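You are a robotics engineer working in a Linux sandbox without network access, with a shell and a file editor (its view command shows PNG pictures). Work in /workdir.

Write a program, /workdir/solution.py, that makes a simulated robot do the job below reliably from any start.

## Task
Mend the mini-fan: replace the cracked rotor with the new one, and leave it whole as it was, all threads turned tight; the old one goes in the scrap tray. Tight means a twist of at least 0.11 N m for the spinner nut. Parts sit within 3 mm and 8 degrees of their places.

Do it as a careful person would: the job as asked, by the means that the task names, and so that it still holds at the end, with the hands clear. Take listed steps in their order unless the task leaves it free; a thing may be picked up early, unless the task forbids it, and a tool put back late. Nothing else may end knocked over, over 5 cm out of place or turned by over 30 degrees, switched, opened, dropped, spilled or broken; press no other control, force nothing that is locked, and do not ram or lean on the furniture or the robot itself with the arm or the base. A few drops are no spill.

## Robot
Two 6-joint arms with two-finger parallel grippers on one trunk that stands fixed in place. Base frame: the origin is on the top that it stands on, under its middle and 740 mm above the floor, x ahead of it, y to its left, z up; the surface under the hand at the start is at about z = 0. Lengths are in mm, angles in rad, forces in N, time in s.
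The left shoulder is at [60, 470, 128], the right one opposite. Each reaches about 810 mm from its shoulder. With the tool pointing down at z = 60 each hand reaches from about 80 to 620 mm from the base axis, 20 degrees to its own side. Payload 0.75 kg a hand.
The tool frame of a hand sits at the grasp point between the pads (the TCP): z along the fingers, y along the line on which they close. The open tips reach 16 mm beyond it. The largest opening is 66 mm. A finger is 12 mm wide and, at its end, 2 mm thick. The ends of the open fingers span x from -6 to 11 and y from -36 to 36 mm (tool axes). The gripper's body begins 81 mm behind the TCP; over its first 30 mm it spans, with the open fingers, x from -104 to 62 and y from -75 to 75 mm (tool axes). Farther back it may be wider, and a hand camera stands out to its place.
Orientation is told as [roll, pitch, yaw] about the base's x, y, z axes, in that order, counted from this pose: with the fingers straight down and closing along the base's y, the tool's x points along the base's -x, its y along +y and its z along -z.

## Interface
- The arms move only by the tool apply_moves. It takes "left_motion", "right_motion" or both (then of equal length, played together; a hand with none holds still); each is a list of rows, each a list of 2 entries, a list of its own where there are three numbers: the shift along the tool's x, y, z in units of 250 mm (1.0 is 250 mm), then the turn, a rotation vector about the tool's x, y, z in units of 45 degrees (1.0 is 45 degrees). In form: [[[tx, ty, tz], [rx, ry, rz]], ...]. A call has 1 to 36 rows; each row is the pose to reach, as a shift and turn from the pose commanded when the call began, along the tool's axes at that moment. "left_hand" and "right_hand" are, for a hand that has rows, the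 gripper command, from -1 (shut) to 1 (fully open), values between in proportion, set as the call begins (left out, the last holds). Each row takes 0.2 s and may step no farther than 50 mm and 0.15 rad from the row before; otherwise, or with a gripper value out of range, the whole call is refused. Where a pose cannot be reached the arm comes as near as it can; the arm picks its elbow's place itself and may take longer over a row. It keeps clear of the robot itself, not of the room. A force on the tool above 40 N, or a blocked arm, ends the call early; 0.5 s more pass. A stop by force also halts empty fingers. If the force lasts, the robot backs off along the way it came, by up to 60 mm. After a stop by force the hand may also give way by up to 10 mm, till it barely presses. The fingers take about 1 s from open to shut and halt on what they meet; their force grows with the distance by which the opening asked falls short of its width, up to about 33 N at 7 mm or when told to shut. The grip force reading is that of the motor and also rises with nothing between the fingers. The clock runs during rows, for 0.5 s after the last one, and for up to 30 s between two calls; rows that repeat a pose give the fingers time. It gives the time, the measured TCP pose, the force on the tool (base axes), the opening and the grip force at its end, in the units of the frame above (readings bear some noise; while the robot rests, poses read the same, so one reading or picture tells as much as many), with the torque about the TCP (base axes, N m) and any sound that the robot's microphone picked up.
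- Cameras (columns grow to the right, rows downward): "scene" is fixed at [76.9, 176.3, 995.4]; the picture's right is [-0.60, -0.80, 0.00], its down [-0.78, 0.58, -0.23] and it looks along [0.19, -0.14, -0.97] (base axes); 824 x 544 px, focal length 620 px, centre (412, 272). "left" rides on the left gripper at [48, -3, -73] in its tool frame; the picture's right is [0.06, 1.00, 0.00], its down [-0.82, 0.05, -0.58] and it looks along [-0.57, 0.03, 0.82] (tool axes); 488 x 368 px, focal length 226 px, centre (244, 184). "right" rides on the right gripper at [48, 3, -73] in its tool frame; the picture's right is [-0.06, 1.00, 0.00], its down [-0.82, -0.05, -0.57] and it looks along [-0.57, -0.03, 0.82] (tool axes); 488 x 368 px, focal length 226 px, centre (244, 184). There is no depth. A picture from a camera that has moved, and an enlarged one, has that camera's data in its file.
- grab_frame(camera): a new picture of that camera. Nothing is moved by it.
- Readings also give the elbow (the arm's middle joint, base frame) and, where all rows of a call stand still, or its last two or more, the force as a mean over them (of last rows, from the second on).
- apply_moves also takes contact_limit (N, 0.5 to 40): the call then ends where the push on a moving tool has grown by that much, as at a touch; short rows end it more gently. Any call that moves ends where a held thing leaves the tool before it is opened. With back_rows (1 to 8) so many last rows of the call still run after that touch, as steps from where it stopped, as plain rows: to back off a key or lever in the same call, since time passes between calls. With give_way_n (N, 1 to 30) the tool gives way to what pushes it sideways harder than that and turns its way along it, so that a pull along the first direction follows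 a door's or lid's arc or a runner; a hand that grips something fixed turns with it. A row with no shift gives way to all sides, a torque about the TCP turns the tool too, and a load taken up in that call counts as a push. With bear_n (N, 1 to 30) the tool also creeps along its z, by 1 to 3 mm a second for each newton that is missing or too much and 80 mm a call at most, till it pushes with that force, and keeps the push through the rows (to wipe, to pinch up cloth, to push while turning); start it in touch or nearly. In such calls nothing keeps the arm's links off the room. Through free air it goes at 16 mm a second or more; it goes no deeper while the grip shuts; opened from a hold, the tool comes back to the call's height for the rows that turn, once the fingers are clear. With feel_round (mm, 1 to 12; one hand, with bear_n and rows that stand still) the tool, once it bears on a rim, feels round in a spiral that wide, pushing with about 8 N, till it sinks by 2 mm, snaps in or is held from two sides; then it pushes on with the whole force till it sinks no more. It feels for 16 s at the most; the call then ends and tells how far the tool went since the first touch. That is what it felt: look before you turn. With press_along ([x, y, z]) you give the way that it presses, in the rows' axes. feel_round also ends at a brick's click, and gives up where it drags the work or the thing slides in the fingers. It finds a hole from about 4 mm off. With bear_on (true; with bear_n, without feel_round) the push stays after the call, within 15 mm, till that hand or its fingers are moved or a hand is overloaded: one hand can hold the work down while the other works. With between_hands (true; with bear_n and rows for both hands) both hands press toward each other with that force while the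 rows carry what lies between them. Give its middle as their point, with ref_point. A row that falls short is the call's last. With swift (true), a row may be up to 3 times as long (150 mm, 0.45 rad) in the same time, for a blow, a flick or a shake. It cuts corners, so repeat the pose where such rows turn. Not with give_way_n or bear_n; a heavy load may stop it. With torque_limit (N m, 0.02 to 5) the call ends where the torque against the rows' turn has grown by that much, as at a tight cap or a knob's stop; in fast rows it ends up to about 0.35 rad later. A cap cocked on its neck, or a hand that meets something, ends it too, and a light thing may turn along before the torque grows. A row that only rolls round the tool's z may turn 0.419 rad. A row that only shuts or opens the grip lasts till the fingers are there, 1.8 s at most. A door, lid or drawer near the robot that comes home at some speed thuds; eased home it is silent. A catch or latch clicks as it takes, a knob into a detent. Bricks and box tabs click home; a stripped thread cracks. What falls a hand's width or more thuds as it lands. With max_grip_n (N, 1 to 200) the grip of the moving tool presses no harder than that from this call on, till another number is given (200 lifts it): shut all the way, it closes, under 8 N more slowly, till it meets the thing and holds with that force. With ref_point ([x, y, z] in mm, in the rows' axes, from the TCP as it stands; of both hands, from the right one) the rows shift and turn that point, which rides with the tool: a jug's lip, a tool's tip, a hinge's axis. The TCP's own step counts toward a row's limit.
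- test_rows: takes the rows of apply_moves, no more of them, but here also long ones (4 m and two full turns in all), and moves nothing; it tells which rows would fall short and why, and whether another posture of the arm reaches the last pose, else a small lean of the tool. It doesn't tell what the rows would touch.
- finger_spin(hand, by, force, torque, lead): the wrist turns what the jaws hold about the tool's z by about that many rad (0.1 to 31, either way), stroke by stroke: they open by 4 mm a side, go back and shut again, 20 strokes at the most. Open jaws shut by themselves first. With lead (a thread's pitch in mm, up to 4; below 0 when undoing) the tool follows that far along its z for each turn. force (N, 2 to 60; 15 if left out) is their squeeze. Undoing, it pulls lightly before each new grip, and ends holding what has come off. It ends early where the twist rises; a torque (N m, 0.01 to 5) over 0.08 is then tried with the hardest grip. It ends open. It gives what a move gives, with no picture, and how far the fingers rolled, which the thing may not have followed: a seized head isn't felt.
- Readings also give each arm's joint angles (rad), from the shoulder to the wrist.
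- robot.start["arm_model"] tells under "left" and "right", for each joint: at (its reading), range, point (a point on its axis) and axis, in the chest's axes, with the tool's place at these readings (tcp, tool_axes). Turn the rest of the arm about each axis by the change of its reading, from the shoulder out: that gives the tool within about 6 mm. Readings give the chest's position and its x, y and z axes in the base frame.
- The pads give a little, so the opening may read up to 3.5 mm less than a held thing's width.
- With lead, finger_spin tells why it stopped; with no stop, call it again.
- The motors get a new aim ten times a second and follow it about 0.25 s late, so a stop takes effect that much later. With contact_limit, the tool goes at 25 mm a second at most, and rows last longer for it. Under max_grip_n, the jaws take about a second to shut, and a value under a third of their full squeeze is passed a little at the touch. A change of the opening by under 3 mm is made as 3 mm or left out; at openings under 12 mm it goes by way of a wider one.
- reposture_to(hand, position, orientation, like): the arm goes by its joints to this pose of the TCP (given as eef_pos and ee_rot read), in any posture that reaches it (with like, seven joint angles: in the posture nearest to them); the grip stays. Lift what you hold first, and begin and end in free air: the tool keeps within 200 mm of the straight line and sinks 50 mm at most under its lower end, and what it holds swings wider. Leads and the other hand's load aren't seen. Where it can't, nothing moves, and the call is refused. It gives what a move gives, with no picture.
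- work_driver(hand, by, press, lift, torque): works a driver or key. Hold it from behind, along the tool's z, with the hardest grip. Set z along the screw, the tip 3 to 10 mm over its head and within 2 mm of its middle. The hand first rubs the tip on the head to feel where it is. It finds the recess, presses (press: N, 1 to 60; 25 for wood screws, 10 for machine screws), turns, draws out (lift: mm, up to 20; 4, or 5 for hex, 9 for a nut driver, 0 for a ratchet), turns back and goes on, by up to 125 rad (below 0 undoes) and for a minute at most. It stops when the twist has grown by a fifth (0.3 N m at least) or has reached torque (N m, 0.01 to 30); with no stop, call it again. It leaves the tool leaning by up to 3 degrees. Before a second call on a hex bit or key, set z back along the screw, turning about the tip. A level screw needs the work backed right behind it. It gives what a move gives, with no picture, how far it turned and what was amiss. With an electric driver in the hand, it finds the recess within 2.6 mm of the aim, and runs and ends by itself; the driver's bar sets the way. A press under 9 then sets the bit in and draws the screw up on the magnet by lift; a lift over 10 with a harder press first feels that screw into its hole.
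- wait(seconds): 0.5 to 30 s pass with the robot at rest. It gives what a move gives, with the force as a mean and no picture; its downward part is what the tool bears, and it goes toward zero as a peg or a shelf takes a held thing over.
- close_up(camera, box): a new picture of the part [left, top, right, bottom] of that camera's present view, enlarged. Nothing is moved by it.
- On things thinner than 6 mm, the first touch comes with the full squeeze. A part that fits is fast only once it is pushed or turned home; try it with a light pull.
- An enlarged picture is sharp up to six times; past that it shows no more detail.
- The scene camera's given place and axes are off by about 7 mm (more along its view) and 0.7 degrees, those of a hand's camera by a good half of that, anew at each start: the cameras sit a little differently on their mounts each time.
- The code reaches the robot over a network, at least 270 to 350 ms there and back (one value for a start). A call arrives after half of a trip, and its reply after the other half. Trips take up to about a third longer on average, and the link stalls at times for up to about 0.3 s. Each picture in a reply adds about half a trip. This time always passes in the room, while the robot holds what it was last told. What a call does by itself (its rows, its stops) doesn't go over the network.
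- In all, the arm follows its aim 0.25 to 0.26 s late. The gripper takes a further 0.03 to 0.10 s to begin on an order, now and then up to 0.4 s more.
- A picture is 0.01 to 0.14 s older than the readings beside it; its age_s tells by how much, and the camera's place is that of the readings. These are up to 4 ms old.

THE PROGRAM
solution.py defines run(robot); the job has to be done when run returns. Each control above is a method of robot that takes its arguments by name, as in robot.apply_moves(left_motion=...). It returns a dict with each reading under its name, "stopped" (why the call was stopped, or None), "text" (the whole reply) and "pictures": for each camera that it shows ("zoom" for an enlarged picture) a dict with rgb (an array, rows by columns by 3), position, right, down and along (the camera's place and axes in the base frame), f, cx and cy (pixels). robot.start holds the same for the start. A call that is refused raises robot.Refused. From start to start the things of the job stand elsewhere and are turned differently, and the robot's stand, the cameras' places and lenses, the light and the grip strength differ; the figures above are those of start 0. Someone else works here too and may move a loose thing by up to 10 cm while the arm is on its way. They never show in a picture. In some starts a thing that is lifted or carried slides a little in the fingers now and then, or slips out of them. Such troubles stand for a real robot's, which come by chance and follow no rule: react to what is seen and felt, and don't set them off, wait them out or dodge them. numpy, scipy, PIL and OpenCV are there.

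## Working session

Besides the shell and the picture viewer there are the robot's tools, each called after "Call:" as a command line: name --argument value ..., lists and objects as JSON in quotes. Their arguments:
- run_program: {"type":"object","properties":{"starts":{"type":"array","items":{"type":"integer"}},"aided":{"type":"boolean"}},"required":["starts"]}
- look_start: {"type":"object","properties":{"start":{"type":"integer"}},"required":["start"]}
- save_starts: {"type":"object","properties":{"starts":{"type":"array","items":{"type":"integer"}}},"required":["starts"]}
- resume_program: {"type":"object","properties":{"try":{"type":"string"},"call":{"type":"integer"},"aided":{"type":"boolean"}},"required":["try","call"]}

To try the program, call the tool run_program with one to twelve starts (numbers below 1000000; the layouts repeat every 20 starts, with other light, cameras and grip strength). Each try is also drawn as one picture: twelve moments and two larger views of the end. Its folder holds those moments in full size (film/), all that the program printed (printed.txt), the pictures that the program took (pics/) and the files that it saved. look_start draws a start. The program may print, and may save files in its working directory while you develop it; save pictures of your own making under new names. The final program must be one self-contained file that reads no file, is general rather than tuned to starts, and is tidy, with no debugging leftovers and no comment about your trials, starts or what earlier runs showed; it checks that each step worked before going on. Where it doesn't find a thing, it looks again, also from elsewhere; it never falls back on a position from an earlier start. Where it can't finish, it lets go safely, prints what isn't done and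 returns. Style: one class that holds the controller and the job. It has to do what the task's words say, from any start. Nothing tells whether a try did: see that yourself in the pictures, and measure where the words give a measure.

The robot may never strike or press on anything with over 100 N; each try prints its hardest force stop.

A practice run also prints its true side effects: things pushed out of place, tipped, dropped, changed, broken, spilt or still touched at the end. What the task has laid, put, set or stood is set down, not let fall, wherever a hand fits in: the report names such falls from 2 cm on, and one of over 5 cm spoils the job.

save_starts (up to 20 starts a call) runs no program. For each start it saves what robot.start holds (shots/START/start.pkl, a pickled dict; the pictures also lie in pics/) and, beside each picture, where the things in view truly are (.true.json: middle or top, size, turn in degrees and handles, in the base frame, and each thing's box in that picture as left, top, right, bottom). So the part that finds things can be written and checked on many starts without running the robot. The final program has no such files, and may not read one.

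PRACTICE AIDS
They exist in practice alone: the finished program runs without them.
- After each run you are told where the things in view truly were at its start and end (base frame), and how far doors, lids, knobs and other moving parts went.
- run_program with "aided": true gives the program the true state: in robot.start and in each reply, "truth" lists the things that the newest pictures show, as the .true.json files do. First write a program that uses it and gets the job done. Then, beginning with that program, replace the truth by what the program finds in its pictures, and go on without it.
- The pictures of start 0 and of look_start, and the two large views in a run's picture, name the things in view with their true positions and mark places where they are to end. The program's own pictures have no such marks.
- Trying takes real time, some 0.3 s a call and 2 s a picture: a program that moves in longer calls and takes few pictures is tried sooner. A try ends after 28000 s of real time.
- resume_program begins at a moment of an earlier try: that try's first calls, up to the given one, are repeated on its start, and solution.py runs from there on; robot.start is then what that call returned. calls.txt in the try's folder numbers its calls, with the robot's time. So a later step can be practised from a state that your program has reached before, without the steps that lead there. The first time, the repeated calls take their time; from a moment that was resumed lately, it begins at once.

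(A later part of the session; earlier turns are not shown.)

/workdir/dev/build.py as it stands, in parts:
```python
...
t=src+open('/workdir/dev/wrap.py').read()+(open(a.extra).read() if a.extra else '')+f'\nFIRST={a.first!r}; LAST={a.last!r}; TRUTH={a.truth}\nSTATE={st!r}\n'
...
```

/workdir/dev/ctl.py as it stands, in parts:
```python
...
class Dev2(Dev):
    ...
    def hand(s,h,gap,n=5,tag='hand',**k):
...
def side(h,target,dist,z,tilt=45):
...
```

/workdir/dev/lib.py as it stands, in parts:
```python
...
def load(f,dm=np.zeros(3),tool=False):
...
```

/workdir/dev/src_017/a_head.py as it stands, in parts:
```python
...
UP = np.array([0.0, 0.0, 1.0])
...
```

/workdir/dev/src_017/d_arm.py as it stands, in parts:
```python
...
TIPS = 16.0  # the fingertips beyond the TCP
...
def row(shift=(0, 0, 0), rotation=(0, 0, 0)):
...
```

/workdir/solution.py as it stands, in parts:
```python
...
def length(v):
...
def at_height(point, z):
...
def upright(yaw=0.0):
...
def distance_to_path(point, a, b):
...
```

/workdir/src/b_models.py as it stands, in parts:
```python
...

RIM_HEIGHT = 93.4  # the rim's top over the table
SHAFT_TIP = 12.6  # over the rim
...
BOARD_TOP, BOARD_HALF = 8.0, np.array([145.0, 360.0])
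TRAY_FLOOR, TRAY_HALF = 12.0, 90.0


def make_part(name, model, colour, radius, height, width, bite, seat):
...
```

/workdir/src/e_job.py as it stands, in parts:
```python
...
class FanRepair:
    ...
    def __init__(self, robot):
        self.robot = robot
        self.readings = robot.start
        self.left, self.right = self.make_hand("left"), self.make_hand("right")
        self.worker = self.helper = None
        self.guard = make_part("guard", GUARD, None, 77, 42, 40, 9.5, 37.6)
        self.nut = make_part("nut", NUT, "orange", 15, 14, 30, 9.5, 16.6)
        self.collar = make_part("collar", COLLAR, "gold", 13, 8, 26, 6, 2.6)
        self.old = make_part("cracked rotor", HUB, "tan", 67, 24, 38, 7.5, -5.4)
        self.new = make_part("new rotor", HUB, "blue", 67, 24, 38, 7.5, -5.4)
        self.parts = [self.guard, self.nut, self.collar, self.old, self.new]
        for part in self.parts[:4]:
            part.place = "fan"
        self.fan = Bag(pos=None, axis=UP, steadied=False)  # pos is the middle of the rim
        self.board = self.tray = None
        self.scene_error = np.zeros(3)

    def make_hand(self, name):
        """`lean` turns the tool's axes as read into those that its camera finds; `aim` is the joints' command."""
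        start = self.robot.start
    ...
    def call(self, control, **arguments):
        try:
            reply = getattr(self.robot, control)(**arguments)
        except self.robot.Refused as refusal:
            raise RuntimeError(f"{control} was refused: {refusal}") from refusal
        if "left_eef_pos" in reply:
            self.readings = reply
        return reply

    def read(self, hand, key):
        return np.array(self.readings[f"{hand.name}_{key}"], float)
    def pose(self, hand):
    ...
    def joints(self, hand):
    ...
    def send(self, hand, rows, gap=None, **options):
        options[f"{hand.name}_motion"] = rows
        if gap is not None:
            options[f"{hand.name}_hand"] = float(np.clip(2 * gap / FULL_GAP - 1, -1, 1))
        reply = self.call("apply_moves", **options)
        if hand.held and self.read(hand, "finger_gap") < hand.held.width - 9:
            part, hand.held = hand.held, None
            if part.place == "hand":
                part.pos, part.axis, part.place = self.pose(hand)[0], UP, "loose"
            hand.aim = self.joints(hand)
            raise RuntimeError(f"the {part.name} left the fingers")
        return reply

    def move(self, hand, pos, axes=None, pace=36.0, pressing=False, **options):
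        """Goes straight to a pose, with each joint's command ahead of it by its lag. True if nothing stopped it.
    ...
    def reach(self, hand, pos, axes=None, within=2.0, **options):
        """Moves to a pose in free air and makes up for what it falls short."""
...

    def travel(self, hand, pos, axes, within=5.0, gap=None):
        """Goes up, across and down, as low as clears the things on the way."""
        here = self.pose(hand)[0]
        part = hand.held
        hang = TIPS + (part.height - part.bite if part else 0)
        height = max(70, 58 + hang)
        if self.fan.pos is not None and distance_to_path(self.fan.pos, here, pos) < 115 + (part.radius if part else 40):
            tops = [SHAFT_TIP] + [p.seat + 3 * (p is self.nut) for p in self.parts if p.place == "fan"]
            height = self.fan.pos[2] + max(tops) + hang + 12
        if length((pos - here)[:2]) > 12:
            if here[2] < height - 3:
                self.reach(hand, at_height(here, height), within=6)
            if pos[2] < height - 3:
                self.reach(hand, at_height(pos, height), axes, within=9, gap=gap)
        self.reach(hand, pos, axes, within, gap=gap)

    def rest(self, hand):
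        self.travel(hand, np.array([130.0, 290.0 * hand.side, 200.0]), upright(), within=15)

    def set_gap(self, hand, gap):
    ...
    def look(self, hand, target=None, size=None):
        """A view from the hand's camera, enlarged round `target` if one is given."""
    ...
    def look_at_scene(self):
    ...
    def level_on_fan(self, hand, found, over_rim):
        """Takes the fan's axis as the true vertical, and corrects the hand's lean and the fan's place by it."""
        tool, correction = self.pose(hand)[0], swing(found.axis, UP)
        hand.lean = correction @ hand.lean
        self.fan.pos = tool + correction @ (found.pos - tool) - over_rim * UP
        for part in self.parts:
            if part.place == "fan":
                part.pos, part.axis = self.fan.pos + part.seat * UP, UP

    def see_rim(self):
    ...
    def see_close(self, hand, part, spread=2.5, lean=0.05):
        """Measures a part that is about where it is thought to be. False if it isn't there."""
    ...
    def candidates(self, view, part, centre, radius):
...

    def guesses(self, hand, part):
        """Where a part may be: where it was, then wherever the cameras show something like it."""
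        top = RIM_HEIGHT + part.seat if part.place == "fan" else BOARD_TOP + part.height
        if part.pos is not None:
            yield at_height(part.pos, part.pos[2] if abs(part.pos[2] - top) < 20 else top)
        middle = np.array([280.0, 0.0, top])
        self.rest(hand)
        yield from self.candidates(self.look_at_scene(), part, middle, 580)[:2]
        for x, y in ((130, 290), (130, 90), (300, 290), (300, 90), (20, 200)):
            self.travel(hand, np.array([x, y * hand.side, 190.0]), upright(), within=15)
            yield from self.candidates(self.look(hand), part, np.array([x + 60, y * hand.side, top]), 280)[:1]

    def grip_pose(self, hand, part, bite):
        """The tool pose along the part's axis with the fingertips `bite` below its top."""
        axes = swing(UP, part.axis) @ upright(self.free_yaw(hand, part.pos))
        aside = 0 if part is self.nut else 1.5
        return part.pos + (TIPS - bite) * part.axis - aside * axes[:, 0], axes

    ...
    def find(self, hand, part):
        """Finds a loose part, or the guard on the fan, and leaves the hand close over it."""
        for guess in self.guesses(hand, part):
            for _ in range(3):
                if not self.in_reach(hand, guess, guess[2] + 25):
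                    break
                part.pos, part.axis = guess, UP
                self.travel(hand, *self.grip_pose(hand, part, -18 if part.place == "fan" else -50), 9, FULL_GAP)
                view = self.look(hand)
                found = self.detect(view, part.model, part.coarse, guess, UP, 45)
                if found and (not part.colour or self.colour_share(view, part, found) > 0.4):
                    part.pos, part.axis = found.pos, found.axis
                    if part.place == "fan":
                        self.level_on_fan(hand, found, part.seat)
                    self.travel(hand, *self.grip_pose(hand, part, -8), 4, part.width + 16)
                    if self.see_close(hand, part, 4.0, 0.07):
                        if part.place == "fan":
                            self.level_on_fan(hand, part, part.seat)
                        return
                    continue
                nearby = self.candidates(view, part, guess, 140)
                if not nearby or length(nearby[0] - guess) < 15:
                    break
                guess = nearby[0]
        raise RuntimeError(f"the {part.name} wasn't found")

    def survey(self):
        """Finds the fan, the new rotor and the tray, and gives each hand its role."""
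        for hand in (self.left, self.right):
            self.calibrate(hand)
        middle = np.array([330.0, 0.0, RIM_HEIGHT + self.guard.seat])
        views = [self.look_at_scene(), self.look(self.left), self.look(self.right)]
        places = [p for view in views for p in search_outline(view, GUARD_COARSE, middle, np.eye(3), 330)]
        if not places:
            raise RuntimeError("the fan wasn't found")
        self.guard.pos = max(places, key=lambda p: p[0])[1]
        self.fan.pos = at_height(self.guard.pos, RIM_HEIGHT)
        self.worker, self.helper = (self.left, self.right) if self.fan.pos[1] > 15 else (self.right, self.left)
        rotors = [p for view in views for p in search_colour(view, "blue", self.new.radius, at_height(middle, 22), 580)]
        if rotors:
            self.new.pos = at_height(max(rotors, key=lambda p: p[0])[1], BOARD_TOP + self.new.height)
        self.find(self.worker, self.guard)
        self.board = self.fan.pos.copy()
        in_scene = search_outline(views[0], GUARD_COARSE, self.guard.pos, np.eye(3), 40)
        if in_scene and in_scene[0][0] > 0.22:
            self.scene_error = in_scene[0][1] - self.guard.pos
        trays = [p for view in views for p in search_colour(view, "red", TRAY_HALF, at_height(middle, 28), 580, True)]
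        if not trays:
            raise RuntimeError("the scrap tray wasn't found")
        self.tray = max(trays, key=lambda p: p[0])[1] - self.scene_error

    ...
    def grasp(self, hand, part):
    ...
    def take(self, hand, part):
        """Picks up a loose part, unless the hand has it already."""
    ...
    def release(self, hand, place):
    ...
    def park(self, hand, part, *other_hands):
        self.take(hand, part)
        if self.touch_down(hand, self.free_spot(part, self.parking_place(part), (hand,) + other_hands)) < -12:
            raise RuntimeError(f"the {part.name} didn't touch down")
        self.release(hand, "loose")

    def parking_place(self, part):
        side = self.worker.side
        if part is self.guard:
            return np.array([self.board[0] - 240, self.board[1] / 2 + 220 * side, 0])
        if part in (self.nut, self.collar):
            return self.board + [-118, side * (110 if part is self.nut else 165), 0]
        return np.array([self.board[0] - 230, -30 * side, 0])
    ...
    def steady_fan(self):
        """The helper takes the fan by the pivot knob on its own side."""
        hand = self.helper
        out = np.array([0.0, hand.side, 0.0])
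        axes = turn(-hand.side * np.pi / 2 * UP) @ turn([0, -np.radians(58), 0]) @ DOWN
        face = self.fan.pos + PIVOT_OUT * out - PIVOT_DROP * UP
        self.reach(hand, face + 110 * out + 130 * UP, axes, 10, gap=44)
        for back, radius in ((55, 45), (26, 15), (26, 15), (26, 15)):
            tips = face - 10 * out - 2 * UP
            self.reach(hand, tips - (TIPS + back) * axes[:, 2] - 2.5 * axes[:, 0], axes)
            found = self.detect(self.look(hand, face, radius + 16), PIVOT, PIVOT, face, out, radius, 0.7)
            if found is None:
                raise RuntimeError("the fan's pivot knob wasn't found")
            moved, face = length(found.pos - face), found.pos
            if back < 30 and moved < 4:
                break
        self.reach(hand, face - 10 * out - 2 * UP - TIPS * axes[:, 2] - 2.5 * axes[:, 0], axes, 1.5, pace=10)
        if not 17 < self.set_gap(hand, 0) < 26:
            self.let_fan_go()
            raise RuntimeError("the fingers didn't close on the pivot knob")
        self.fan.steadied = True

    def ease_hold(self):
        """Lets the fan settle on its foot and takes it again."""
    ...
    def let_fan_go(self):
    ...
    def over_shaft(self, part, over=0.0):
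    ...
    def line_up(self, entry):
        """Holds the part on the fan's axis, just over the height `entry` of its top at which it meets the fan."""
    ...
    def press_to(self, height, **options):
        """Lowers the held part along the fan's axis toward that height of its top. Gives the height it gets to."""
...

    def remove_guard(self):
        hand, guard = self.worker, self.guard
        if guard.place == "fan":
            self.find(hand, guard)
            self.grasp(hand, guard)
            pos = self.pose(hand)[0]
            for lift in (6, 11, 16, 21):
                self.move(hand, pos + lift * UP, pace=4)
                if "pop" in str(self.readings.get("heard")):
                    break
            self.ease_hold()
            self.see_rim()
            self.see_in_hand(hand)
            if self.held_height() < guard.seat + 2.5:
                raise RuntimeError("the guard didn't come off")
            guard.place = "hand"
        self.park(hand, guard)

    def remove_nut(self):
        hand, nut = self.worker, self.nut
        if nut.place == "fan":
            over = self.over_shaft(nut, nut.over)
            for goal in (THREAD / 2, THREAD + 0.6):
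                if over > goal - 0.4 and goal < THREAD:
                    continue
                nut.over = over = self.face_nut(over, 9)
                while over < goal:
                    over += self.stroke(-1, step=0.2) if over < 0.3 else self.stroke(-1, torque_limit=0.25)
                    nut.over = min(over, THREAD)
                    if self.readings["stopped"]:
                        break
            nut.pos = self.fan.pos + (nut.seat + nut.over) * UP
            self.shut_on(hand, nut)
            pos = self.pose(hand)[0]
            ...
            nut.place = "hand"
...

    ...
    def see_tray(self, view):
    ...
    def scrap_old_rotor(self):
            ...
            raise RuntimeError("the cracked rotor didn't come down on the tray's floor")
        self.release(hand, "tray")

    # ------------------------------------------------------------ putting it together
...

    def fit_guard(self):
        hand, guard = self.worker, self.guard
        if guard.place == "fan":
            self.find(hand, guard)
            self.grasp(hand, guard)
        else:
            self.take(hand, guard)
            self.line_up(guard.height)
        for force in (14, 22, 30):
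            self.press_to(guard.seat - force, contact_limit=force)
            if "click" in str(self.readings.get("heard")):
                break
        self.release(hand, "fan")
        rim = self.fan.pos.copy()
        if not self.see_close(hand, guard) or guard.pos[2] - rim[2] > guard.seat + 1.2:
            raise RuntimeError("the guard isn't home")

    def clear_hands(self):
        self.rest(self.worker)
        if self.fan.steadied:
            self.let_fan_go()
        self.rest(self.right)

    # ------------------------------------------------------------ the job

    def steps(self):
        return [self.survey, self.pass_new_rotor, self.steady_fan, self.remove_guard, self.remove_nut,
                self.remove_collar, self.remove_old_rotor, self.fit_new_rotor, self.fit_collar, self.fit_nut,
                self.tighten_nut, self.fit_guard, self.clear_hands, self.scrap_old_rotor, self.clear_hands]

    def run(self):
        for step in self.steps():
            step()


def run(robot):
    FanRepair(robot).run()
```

```bash
cd /workdir && cat > dev/x6.py <<'E'

def extra(job):
    self=job; hand, guard = self.worker, self.guard
    def show(tag):
        print('  >>',tag,'tips',self.pose(hand)[0]-self.fan.pos-TIPS*UP,'rot',self.read(hand,'ee_rot')*57.3,'M',self.read(hand,'moment')*10,'helper',self.pose(self.helper)[0])
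    self.release(hand, "fan")
    self.see_close(hand, guard); print('guard',guard.pos-self.fan.pos,guard.axis*57.3)
    self.reach(hand, *self.grip_pose(hand, guard, -4), within=3, gap=0); show('over')
    self.move(hand, *self.grip_pose(hand, guard, 2), pace=4, pressing=True); show('touch')
    for F in (10,13,16,19,22,25,28,30):
        r=self.send(hand,[row()]*6,bear_n=F); show(F); self.look(hand)
        if r.get('heard'): break
    self.send(hand,[row()]*8,bear_n=1); show('eased')
    hand.aim=self.joints(hand)
    self.reach(hand, self.pose(hand)[0]+20*UP, within=6)
    self.set_gap(hand,54)
    self.see_close(hand, guard); print('guard',guard.pos-self.fan.pos,guard.axis*57.3)
E
python3 dev/build.py --resume 028 x2 --first none --extra dev/x6.py --truth
```

```text
resume at call 365
```

Call:
resume_program --try "028_start0" --call 365 --aided true

```text
start 0: the program ran to its end; ended at 659 s after 19 calls; force stops 0; side effects: fan body is still touched; picture: runs/029_start0/film.png
truly, at the start (base frame, mm): new rotor middle [308.0, 278.0, 20.0], turned 173.0 degrees; brass collar middle [355.0, 90.0, 92.0], turned -90.0 degrees; spinner nut middle [355.0, 90.0, 104.0], turned -90.0 degrees; fan guard middle [355.0, 90.0, 110.0], turned -90.0 degrees; cracked rotor middle [358.0, 90.0, 76.0], turned -90.0 degrees; scrap tray top [355.0, -175.0, 12.0], turned -90.0 degrees; mini-fan middle [355.0, 90.0, 57.0], turned -90.0 degrees; scrap tray middle [355.0, -175.0, 22.0], turned -90.0 degrees; brown project board middle [355.0, 80.0, 11.0], turned -90.0 degrees; leaflet middle [615.0, 80.0, 133.0], turned -90.0 degrees
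truly, at the end (base frame, mm): new rotor middle [354.0, 84.0, 76.0], turned 172.0 degrees; fan guard middle [355.0, 88.0, 110.0], turned -91.0 degrees; cracked rotor middle [127.0, -32.0, 12.0], turned -93.0 degrees; scrap tray top [356.0, -174.0, 12.0], turned -90.0 degrees; mini-fan middle [355.0, 88.0, 57.0], turned -90.0 degrees; brown project board middle [356.0, 81.0, 11.0], turned -90.0 degrees; scrap tray middle [356.0, -174.0, 22.0], turned -90.0 degrees; leaflet middle [615.0, 80.0, 133.0], turned -90.0 degrees
0 l move<extra p=[360.1  89.  146.6] e=[ 2.1 -0.9  2.8] q6=0.91 F=[ 3.1 -3.2 12.1] Mz=0.03 gap=0.0   
  >> touch tips [ 4.1 -1.7 38.9] rot [ 0.8 -0.3  0.1] M [0.7 1.5 0.3] helper [370.6  -6.8  94. ]
371 l extra p=[360.   88.9 146.6] q6=0.91 F=[ 4.  -3.8 11.6] Mz=0.02 gap=0.0 {'bear_n': 10}  
  >> 10 tips [ 4.  -1.8 38.9] rot [ 0.7 -0.4  0.1] M [0.7 1.5 0.2] helper [370.6  -6.9  93.9]
     truth new[354,84,75]y172t0 nut[355,88,104]y-157t0 guard[355,88,111]y-91t0 cra[127,-32,12]y-93t0 mini-fan[355,88,56]y-90t0
373 l extra p=[360.   88.8 146.5] q6=0.91 F=[ 2.4 -2.6 13.9] Mz=0.0 gap=0.0 {'bear_n': 13}  
  >> 13 tips [ 4.  -1.9 38.8] rot [ 0.5 -0.6  0.1] M [0.7 1.7 0. ] helper [370.6  -6.9  93.8]
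     truth new[354,84,75]y172t0 nut[355,88,104]y-157t0 guard[355,88,111]y-91t0 cra[127,-32,12]y-93t0 mini-fan[355,88,56]y-90t0
375 l extra p=[360.2  88.5 146.4] q6=0.91 F=[ 1.7 -2.3 17.5] Mz=0.02 gap=0.0 {'bear_n': 16}  
  >> 16 tips [ 4.2 -2.2 38.7] rot [ 0.1 -0.9  0.1] M [1.3 2.1 0.2] helper [370.7  -6.9  93.8]
     truth new[354,84,75]y172t0 nut[355,88,104]y-157t0 guard[355,87,110]y-91t0 cra[127,-32,12]y-93t0 mini-fan[355,88,56]y-90t0
377 l extra p=[360.2  88.6 146.4] q6=0.91 F=[ 2.2 -1.6 20.4] Mz=-0.03 gap=0.0 {'bear_n': 19}  
  >> 19 tips [ 4.2 -2.1 38.7] rot [-0.4 -1.3  0.1] M [ 1.1  2.7 -0.3] helper [370.7  -6.9  93.7]
     truth new[354,84,75]y172t0 nut[355,88,104]y-157t0 guard[355,87,110]y-91t0 cra[127,-32,12]y-93t0 mini-fan[355,88,56]y-90t0
379 l extra p=[359.6  89.1 145.3] q6=0.91 F=[-1.1  1.5 24.2] Mz=-0.05 gap=0.0 {'bear_n': 22}  {'heard': 'snap'}
  >> 22 tips [ 3.6 -1.6 37.6] rot [-0.6 -1.5  0.1] M [ 1.5  3.3 -0.5] helper [370.7  -6.9  93.7]
     truth new[354,84,75]y172t0 nut[355,88,104]y-157t0 guard[355,88,109]y-91t0 cra[127,-32,12]y-93t0 mini-fan[355,88,56]y-90t0
381 l extra p=[359.   89.7 145.5] q6=0.91 F=[-1.7  2.4  7.4] Mz=0.0 gap=0.0 {'bear_n': 1}  
  >> eased tips [ 3.  -1.  37.8] rot [ 0.6 -0.6  0. ] M [-0.7  0.5  0. ] helper [370.8  -6.9  94. ]
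382 l move<reach<extra p=[358.3  90.2 161.6] e=[-0.7  0.5 -3.9] q6=0.91 F=[-1.3  1.2 -2.3] Mz=-0.01 gap=0.0   
383 l set_gap<extra p=[358.1  90.2 162.6] q6=0.91 F=[-1.5  0.9 -1.7] Mz=0.03 gap=54.3   
     truth new[354,84,76]y172t0 nut[355,88,104]y-157t0 guard[355,88,110]y-91t0 cra[127,-32,12]y-93t0 mini-fan[355,88,57]y-90t0
     fit#384 GUARD s=0.87/430 pos=[356.7  89.5 128.7] d=[ 0.2 -0.4 -1.1] ax=[0.2 0. ] tool=[ 1.2 -0.4 33.9] lean=[-0.2 -0.2]
guard [ 0.6 -1.1 37. ] [ 0.2  0.  57.3]
calls 384 t 658.3
```

```bash
cd /workdir && cut -c1-290 runs/029_start0/printed.txt | sed -E 's/truth .*(guard\[[^ ]*) .*(mini-fan[^ ]*)/\1 \2/' | sed -n 1,75p
```

```text
366 l move<release<extra p=[357.9  89.4 134. ] e=[-0.6 -1.6 -0.9] q6=0.92 F=[ 0.9 -3.1  6.2] Mz=0.02 gap=52.1   
367 l move<reach<release p=[356.3  91.6 159.6] e=[-1.7  1.7 -3.9] q6=0.91 F=[ 0.   1.1 -2.7] Mz=-0.01 gap=52.4   
     guard[355,89,111]y-91t0 mini-fan[355,88,57]y-90t0
     fit#368 GUARD s=0.88/432 pos=[356.4  89.9 129.8] d=[-0.1 -0.9 -0.2] ax=[ 0.2 -0. ] tool=[-0.4 -1.2 29.6] lean=[ 0.3 -0.4]
guard [ 0.4 -0.7 38.1] [ 0.2 -0.  57.3]
369 l move<reach<extra p=[359.9  89.5 151.5] e=[ 1.9 -0.4  1.7] q6=0.91 F=[-0.7 -0.9  1.4] Mz=0.01 gap=0.0   
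  >> over tips [ 3.9 -1.2 43.8] rot [ 1.  -0.1  0.2] M [0.6 1.  0.1] helper [370.6  -6.6  94.3]
370 l move<extra p=[360.1  89.  146.6] e=[ 2.1 -0.9  2.8] q6=0.91 F=[ 3.1 -3.2 12.1] Mz=0.03 gap=0.0   
  >> touch tips [ 4.1 -1.7 38.9] rot [ 0.8 -0.3  0.1] M [0.7 1.5 0.3] helper [370.6  -6.8  94. ]
371 l extra p=[360.   88.9 146.6] q6=0.91 F=[ 4.  -3.8 11.6] Mz=0.02 gap=0.0 {'bear_n': 10}  
  >> 10 tips [ 4.  -1.8 38.9] rot [ 0.7 -0.4  0.1] M [0.7 1.5 0.2] helper [370.6  -6.9  93.9]
     guard[355,88,111]y-91t0 mini-fan[355,88,56]y-90t0
373 l extra p=[360.   88.8 146.5] q6=0.91 F=[ 2.4 -2.6 13.9] Mz=0.0 gap=0.0 {'bear_n': 13}  
  >> 13 tips [ 4.  -1.9 38.8] rot [ 0.5 -0.6  0.1] M [0.7 1.7 0. ] helper [370.6  -6.9  93.8]
     guard[355,88,111]y-91t0 mini-fan[355,88,56]y-90t0
375 l extra p=[360.2  88.5 146.4] q6=0.91 F=[ 1.7 -2.3 17.5] Mz=0.02 gap=0.0 {'bear_n': 16}  
  >> 16 tips [ 4.2 -2.2 38.7] rot [ 0.1 -0.9  0.1] M [1.3 2.1 0.2] helper [370.7  -6.9  93.8]
     guard[355,87,110]y-91t0 mini-fan[355,88,56]y-90t0
377 l extra p=[360.2  88.6 146.4] q6=0.91 F=[ 2.2 -1.6 20.4] Mz=-0.03 gap=0.0 {'bear_n': 19}  
  >> 19 tips [ 4.2 -2.1 38.7] rot [-0.4 -1.3  0.1] M [ 1.1  2.7 -0.3] helper [370.7  -6.9  93.7]
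     guard[355,87,110]y-91t0 mini-fan[355,88,56]y-90t0
379 l extra p=[359.6  89.1 145.3] q6=0.91 F=[-1.1  1.5 24.2] Mz=-0.05 gap=0.0 {'bear_n': 22}  {'heard': 'snap'}
  >> 22 tips [ 3.6 -1.6 37.6] rot [-0.6 -1.5  0.1] M [ 1.5  3.3 -0.5] helper [370.7  -6.9  93.7]
     guard[355,88,109]y-91t0 mini-fan[355,88,56]y-90t0
381 l extra p=[359.   89.7 145.5] q6=0.91 F=[-1.7  2.4  7.4] Mz=0.0 gap=0.0 {'bear_n': 1}  
  >> eased tips [ 3.  -1.  37.8] rot [ 0.6 -0.6  0. ] M [-0.7  0.5  0. ] helper [370.8  -6.9  94. ]
382 l move<reach<extra p=[358.3  90.2 161.6] e=[-0.7  0.5 -3.9] q6=0.91 F=[-1.3  1.2 -2.3] Mz=-0.01 gap=0.0   
383 l set_gap<extra p=[358.1  90.2 162.6] q6=0.91 F=[-1.5  0.9 -1.7] Mz=0.03 gap=54.3   
     guard[355,88,110]y-91t0 mini-fan[355,88,57]y-90t0
     fit#384 GUARD s=0.87/430 pos=[356.7  89.5 128.7] d=[ 0.2 -0.4 -1.1] ax=[0.2 0. ] tool=[ 1.2 -0.4 33.9] lean=[-0.2 -0.2]
guard [ 0.6 -1.1 37. ] [ 0.2  0.  57.3]
calls 384 t 658.3
```

```bash
cd /workdir
python3 - <<'E'
p='src/e_job.py'; s=open(p).read()
def rep(a,b):
    global s
    assert s.count(a)==1,(a,s.count(a))
    s=s.replace(a,b)
def between(a,b,new):
    global s
    i=s.index(a); j=s.index(b,i); s=s[:i]+new+s[j:]
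rep('''        self.scene_error = np.zeros(3)

''','''        self.scene_error = np.zeros(3)
        self.sounds = ""

''')
rep('''            self.readings = reply
        return reply
''','''            self.readings = reply
        self.sounds += str(reply.get("heard", ""))
        return reply
''')
between('''    def travel(self''','''    def rest(self''','''    def near_fan(self, a, b, margin):
        return self.fan.pos is not None and distance_to_path(self.fan.pos, a, b) < RIM_RADIUS + margin

    def travel(self, hand, pos, axes, within=5.0, gap=None):
        """Goes up, across and down, as low as clears the things on the way."""
        here = self.pose(hand)[0]
        part = hand.held
        hang = TIPS + (part.height - part.bite if part else 0)
        height = max(70, 58 + hang)
        if self.near_fan(here, pos, 38 + (part.radius if part else 40)):
            tops = [self.fan.pos[2] + SHAFT_TIP]
            tops += [p.pos[2] + 3 for p in self.parts if p.place != "hand" and p.pos is not None]
            height = max(tops) + hang + 12
        if length((pos - here)[:2]) > 12:
            if here[2] < height - 3:
                self.reach(hand, at_height(here, height), within=6)
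            if pos[2] < height - 3:
                self.reach(hand, at_height(pos, height), axes, within=9, gap=gap)
        self.reach(hand, pos, axes, within, gap=gap)

''')
rep('''        if hand.held and self.read(hand, "finger_gap") < hand.held.width - 9:
            part, hand.held = hand.held, None
            if part.place == "hand":
                part.pos, part.axis, part.place = self.pose(hand)[0], UP, "loose"
''','''        if hand.held and self.read(hand, "finger_gap") < hand.held.width - 9:
            part, hand.held = hand.held, None
            if part.place == "hand":
                part.pos, part.axis, part.place = self.pose(hand)[0] - 10 * UP, UP, "loose"
''')
between('''    def guesses(self''','''    def grip_pose(self''','''    def resting_places(self, part, pos):
        """Where the top of a part may be that was last seen at or over `pos`."""
        if part.place == "fan":
            return [at_height(pos, self.fan.pos[2] + part.seat)]
        places = []
        if self.near_fan(pos, pos, part.radius) and pos[2] > 60:
            levels = (SHAFT_TIP + 4, 2, -12, -26)
            places = [at_height(pos, self.fan.pos[2] + level + part.height) for level in levels]
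        if not self.near_fan(pos, pos, 38):
            places.append(pos if abs(pos[2] - BOARD_TOP - part.height) < 20 else at_height(pos, BOARD_TOP + part.height))
        return places

    def guesses(self, hand, part):
        """Where a part may be: where it was, then wherever the cameras show something like it."""
        top = RIM_HEIGHT + part.seat if part.place == "fan" else BOARD_TOP + part.height
        if part.pos is not None:
            yield from self.resting_places(part, part.pos)
        middle = np.array([280.0, 0.0, top])
        self.rest(hand)
        for place in self.candidates(self.look_at_scene(), part, middle, 580)[:2]:
            yield from self.resting_places(part, place)
        for x, y in ((130, 290), (130, 90), (300, 290), (300, 90), (20, 200)):
            self.travel(hand, np.array([x, y * hand.side, 190.0]), upright(), within=15)
            for place in self.candidates(self.look(hand), part, np.array([x + 60, y * hand.side, top]), 280)[:1]:
                yield from self.resting_places(part, place)

''')
rep('''                    if part.place == "fan":
                        self.level_on_fan(hand, found, part.seat)
                    self.travel''','''                    if part.place == "fan" and not self.fan.steadied:
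                        self.level_on_fan(hand, found, part.seat)
                    self.travel''')
rep('''                        if part.place == "fan":
                            self.level_on_fan(hand, part, part.seat)
''','''                        if part.place == "fan" and not self.fan.steadied:
                            self.level_on_fan(hand, part, part.seat)
''')
rep('''                if not nearby or length(nearby[0] - guess) < 15:
                    break
''','''                if not nearby or length(nearby[0] - guess) < 15 or (guess[2] < 60 and self.near_fan(*nearby[:1] * 2, 38)):
                    break
''')
rep('''        """The helper takes the fan by the pivot knob on its own side."""
        hand = self.helper
''','''        """The helper takes the fan by the pivot knob on its own side."""
        hand = self.helper
        if self.fan.steadied:
            return
''')
between('''    def remove_guard(self''','''    def remove_nut(self''','''    def remove_guard(self):
        hand, guard = self.worker, self.guard
        if guard.place == "fan":
            self.find(hand, guard)
            self.grasp(hand, guard)
            pos, hold, self.sounds = self.pose(hand)[0], self.pose(self.helper)[0], ""
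            for lift in (6, 12, 18, 24, 30):
                self.move(hand, pos + lift * UP, pace=4, pressing=True)
                if "pop" in self.sounds or (self.pose(hand)[0] - pos - self.pose(self.helper)[0] + hold)[2] > 14:
                    break
            else:
                self.move(hand, pos, pace=4)
                raise RuntimeError("the guard didn't come off")
            guard.place = "hand"
            self.ease_hold()
        self.park(hand, guard)

''')
rep('''        self.release(hand, "tray")
''','''        self.release(hand, "loose")
        self.travel(hand, at_height(self.tray, 130), upright())
        view = self.look(hand)
        seen = self.candidates(view, rotor, rotor.pos, 60)
        if not (seen and self.see_tray(view) and np.abs(seen[0] - self.tray)[:2].max() < TRAY_HALF - rotor.radius + 8):
            raise RuntimeError("the cracked rotor doesn't lie in the tray")
        rotor.place = "tray"
''')
between('''    def fit_guard(self''','''    def clear_hands(self''','''    def fit_guard(self):
        """Sets the guard in the rim and pushes it with the fingertips till it snaps home."""
        hand, guard = self.worker, self.guard
        if guard.place == "fan":
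            self.remove_guard()
            self.over_shaft(self.nut)
        self.take(hand, guard)
        self.line_up(guard.height)
        self.sounds = ""
        self.press_to(guard.seat - 1)
        self.release(hand, "fan")
        self.check_guard()
        self.reach(hand, *self.grip_pose(hand, guard, -5), within=3, gap=0)
        self.move(hand, *self.grip_pose(hand, guard, 2), pace=4, pressing=True)
        for force in (22, 26, 30, 30):
            if "snap" not in self.sounds:
                self.send(hand, [row()] * 6, bear_n=force)
        self.send(hand, [row()] * 8, bear_n=1)
        hand.aim = self.joints(hand)
        self.reach(hand, self.pose(hand)[0] + 22 * UP, within=9)
        self.set_gap(hand, guard.width + 14)
        self.check_guard()
        if "snap" not in self.sounds:
            raise RuntimeError("the guard didn't snap home")

    def check_guard(self):
        guard = self.guard
        if not (self.see_close(self.worker, guard) and length(guard.axis - UP) < 0.04
                and guard.pos[2] - self.fan.pos[2] < guard.seat + 2.5):
            raise RuntimeError("the guard doesn't sit level in the rim")

''')
between('''    def run(self):''','''def run(robot)''','''    def back_off(self, hand):
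        """Lets go of whatever is fast on the fan or was gripped amiss, and draws the hand back into free air."""
        if hand.held is None or hand.held.place == "fan":
            hand.held = None
            self.move(hand, self.pose(hand)[0], gap=self.read(hand, "finger_gap") + 12)
        pos, axes = self.pose(hand)
        if pos[2] < 170:
            self.move(hand, pos - 45 * axes[:, 2], pace=12)

    def recover(self):
        for hand in (self.left, self.right):
            if not (hand is self.helper and self.fan.steadied):
                self.back_off(hand)
        if self.fan.steadied:
            self.ease_hold()

    def attempt(self, action):
        try:
            action()
        except RuntimeError as trouble:
            print(f"{action.__name__}: {trouble}")
            return False
        return True

    def set_down_all(self):
        for hand in (self.left, self.right):
            if hand.held:
                self.park(hand, hand.held)

    def run(self):
        steps = self.steps()
        for done, step in enumerate(steps):
            for _ in range(TRIES):
                if self.attempt(step):
                    break
                self.attempt(self.recover)
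            else:
                self.attempt(self.set_down_all)
                self.attempt(self.clear_hands)
                print("Not done:", ", ".join(s.__name__.replace("_", " ") for s in steps[done:]))
                return
        print("The fan is mended, and the cracked rotor lies in the scrap tray.")


''')
rep('''        self.rest(self.worker)
        if self.fan.steadied:
            self.let_fan_go()
        self.rest(self.right)
''','''        for hand in (self.left, self.right):
            if not (hand is self.helper and self.fan.steadied):
                self.rest(hand)
        if self.fan.steadied:
            self.let_fan_go()
''')
open(p,'w').write(s)
p='src/b_models.py'; s=open(p).read()
rep("RIM_HEIGHT = 93.4  # the rim's top over the table","RIM_RADIUS, RIM_HEIGHT = 77.0, 93.4  # the rim's outer edge, and its top over the table")
rep("TRAY_FLOOR, TRAY_HALF = 12.0, 90.0\n","TRAY_FLOOR, TRAY_HALF = 12.0, 90.0\nTRIES = 4\n")
open(p,'w').write(s)
E
python3 dev/build.py --truth; python3 -m pyflakes solution.py 2>/dev/null | head; python3 - <<'E'
import json,glob
for k in range(20):
    f=glob.glob(f'/workdir/shots/{k}/**/*scene.true.json',recursive=True)
    if not f: f=glob.glob(f'/workdir/shots/{k}/*.true.json')
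    T=json.load(open(f[0])); T=T['things'] if isinstance(T,dict) else T
    d={t['name']:t for t in T if 'centre' in t}
    print(k,{n:(d[n]['centre'][:2],d[n].get('tilt')) for n in ('mini-fan','new rotor','scrap tray') if n in d})
E
```

```text
0 {'mini-fan': ([355.0, 90.0], 0), 'new rotor': ([308.0, 278.0], 0), 'scrap tray': ([355.0, -175.0], 0)}
1 {'mini-fan': ([355.0, 40.0], 0), 'new rotor': ([382.0, 305.0], 0), 'scrap tray': ([355.0, -225.0], 0)}
2 {'mini-fan': ([355.0, 40.0], 0), 'new rotor': ([309.0, 248.0], 0), 'scrap tray': ([355.0, -225.0], 0)}
3 {'mini-fan': ([355.0, 40.0], 0), 'new rotor': ([399.0, 274.0], 0), 'scrap tray': ([355.0, -225.0], 0)}
4 {'mini-fan': ([355.0, -10.0], 0), 'new rotor': ([400.0, 211.0], 0), 'scrap tray': ([355.0, -275.0], 0)}
5 {'mini-fan': ([305.0, 40.0], 0), 'new rotor': ([274.0, 268.0], 0), 'scrap tray': ([305.0, -225.0], 0)}
6 {'mini-fan': ([305.0, -10.0], 0), 'new rotor': ([335.0, 219.0], 0), 'scrap tray': ([305.0, -275.0], 0)}
7 {'mini-fan': ([355.0, 140.0], 0), 'new rotor': ([320.0, 323.0], 0), 'scrap tray': ([355.0, -125.0], 0)}
8 {'mini-fan': ([355.0, 40.0], 0), 'new rotor': ([358.0, 265.0], 0), 'scrap tray': ([355.0, -225.0], 0)}
9 {'mini-fan': ([305.0, -10.0], 0), 'new rotor': ([334.0, 249.0], 0), 'scrap tray': ([305.0, -275.0], 0)}
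10 {'mini-fan': ([355.0, 40.0], 0), 'new rotor': ([308.0, 263.0], 0), 'scrap tray': ([355.0, -225.0], 0)}
11 {'mini-fan': ([355.0, -10.0], 0), 'new rotor': ([331.0, 186.0], 0), 'scrap tray': ([355.0, -275.0], 0)}
12 {'mini-fan': ([355.0, 40.0], 0), 'new rotor': ([378.0, 257.0], 0), 'scrap tray': ([355.0, -225.0], 0)}
13 {'mini-fan': ([355.0, 40.0], 0), 'new rotor': ([360.0, 269.0], 0), 'scrap tray': ([355.0, -225.0], 0)}
14 {'mini-fan': ([355.0, 40.0], 0), 'new rotor': ([362.0, 270.0], 0), 'scrap tray': ([355.0, -225.0], 0)}
15 {'mini-fan': ([355.0, 40.0], 0), 'new rotor': ([323.0, 231.0], 0), 'scrap tray': ([355.0, -225.0], 0)}
16 {'mini-fan': ([355.0, -60.0], 0), 'new rotor': ([363.0, 233.0], 0), 'scrap tray': ([355.0, -325.0], 0)}
17 {'mini-fan': ([355.0, 40.0], 0), 'new rotor': ([347.0, 209.0], 0), 'scrap tray': ([355.0, -225.0], 0)}
18 {'mini-fan': ([355.0, 140.0], 0), 'new rotor': ([511.0, 439.0], 9), 'scrap tray': ([355.0, -125.0], 0)}
19 {'mini-fan': ([355.0, 40.0], 0), 'new rotor': ([340.0, 266.0], 0), 'scrap tray': ([355.0, -225.0], 0)}
```

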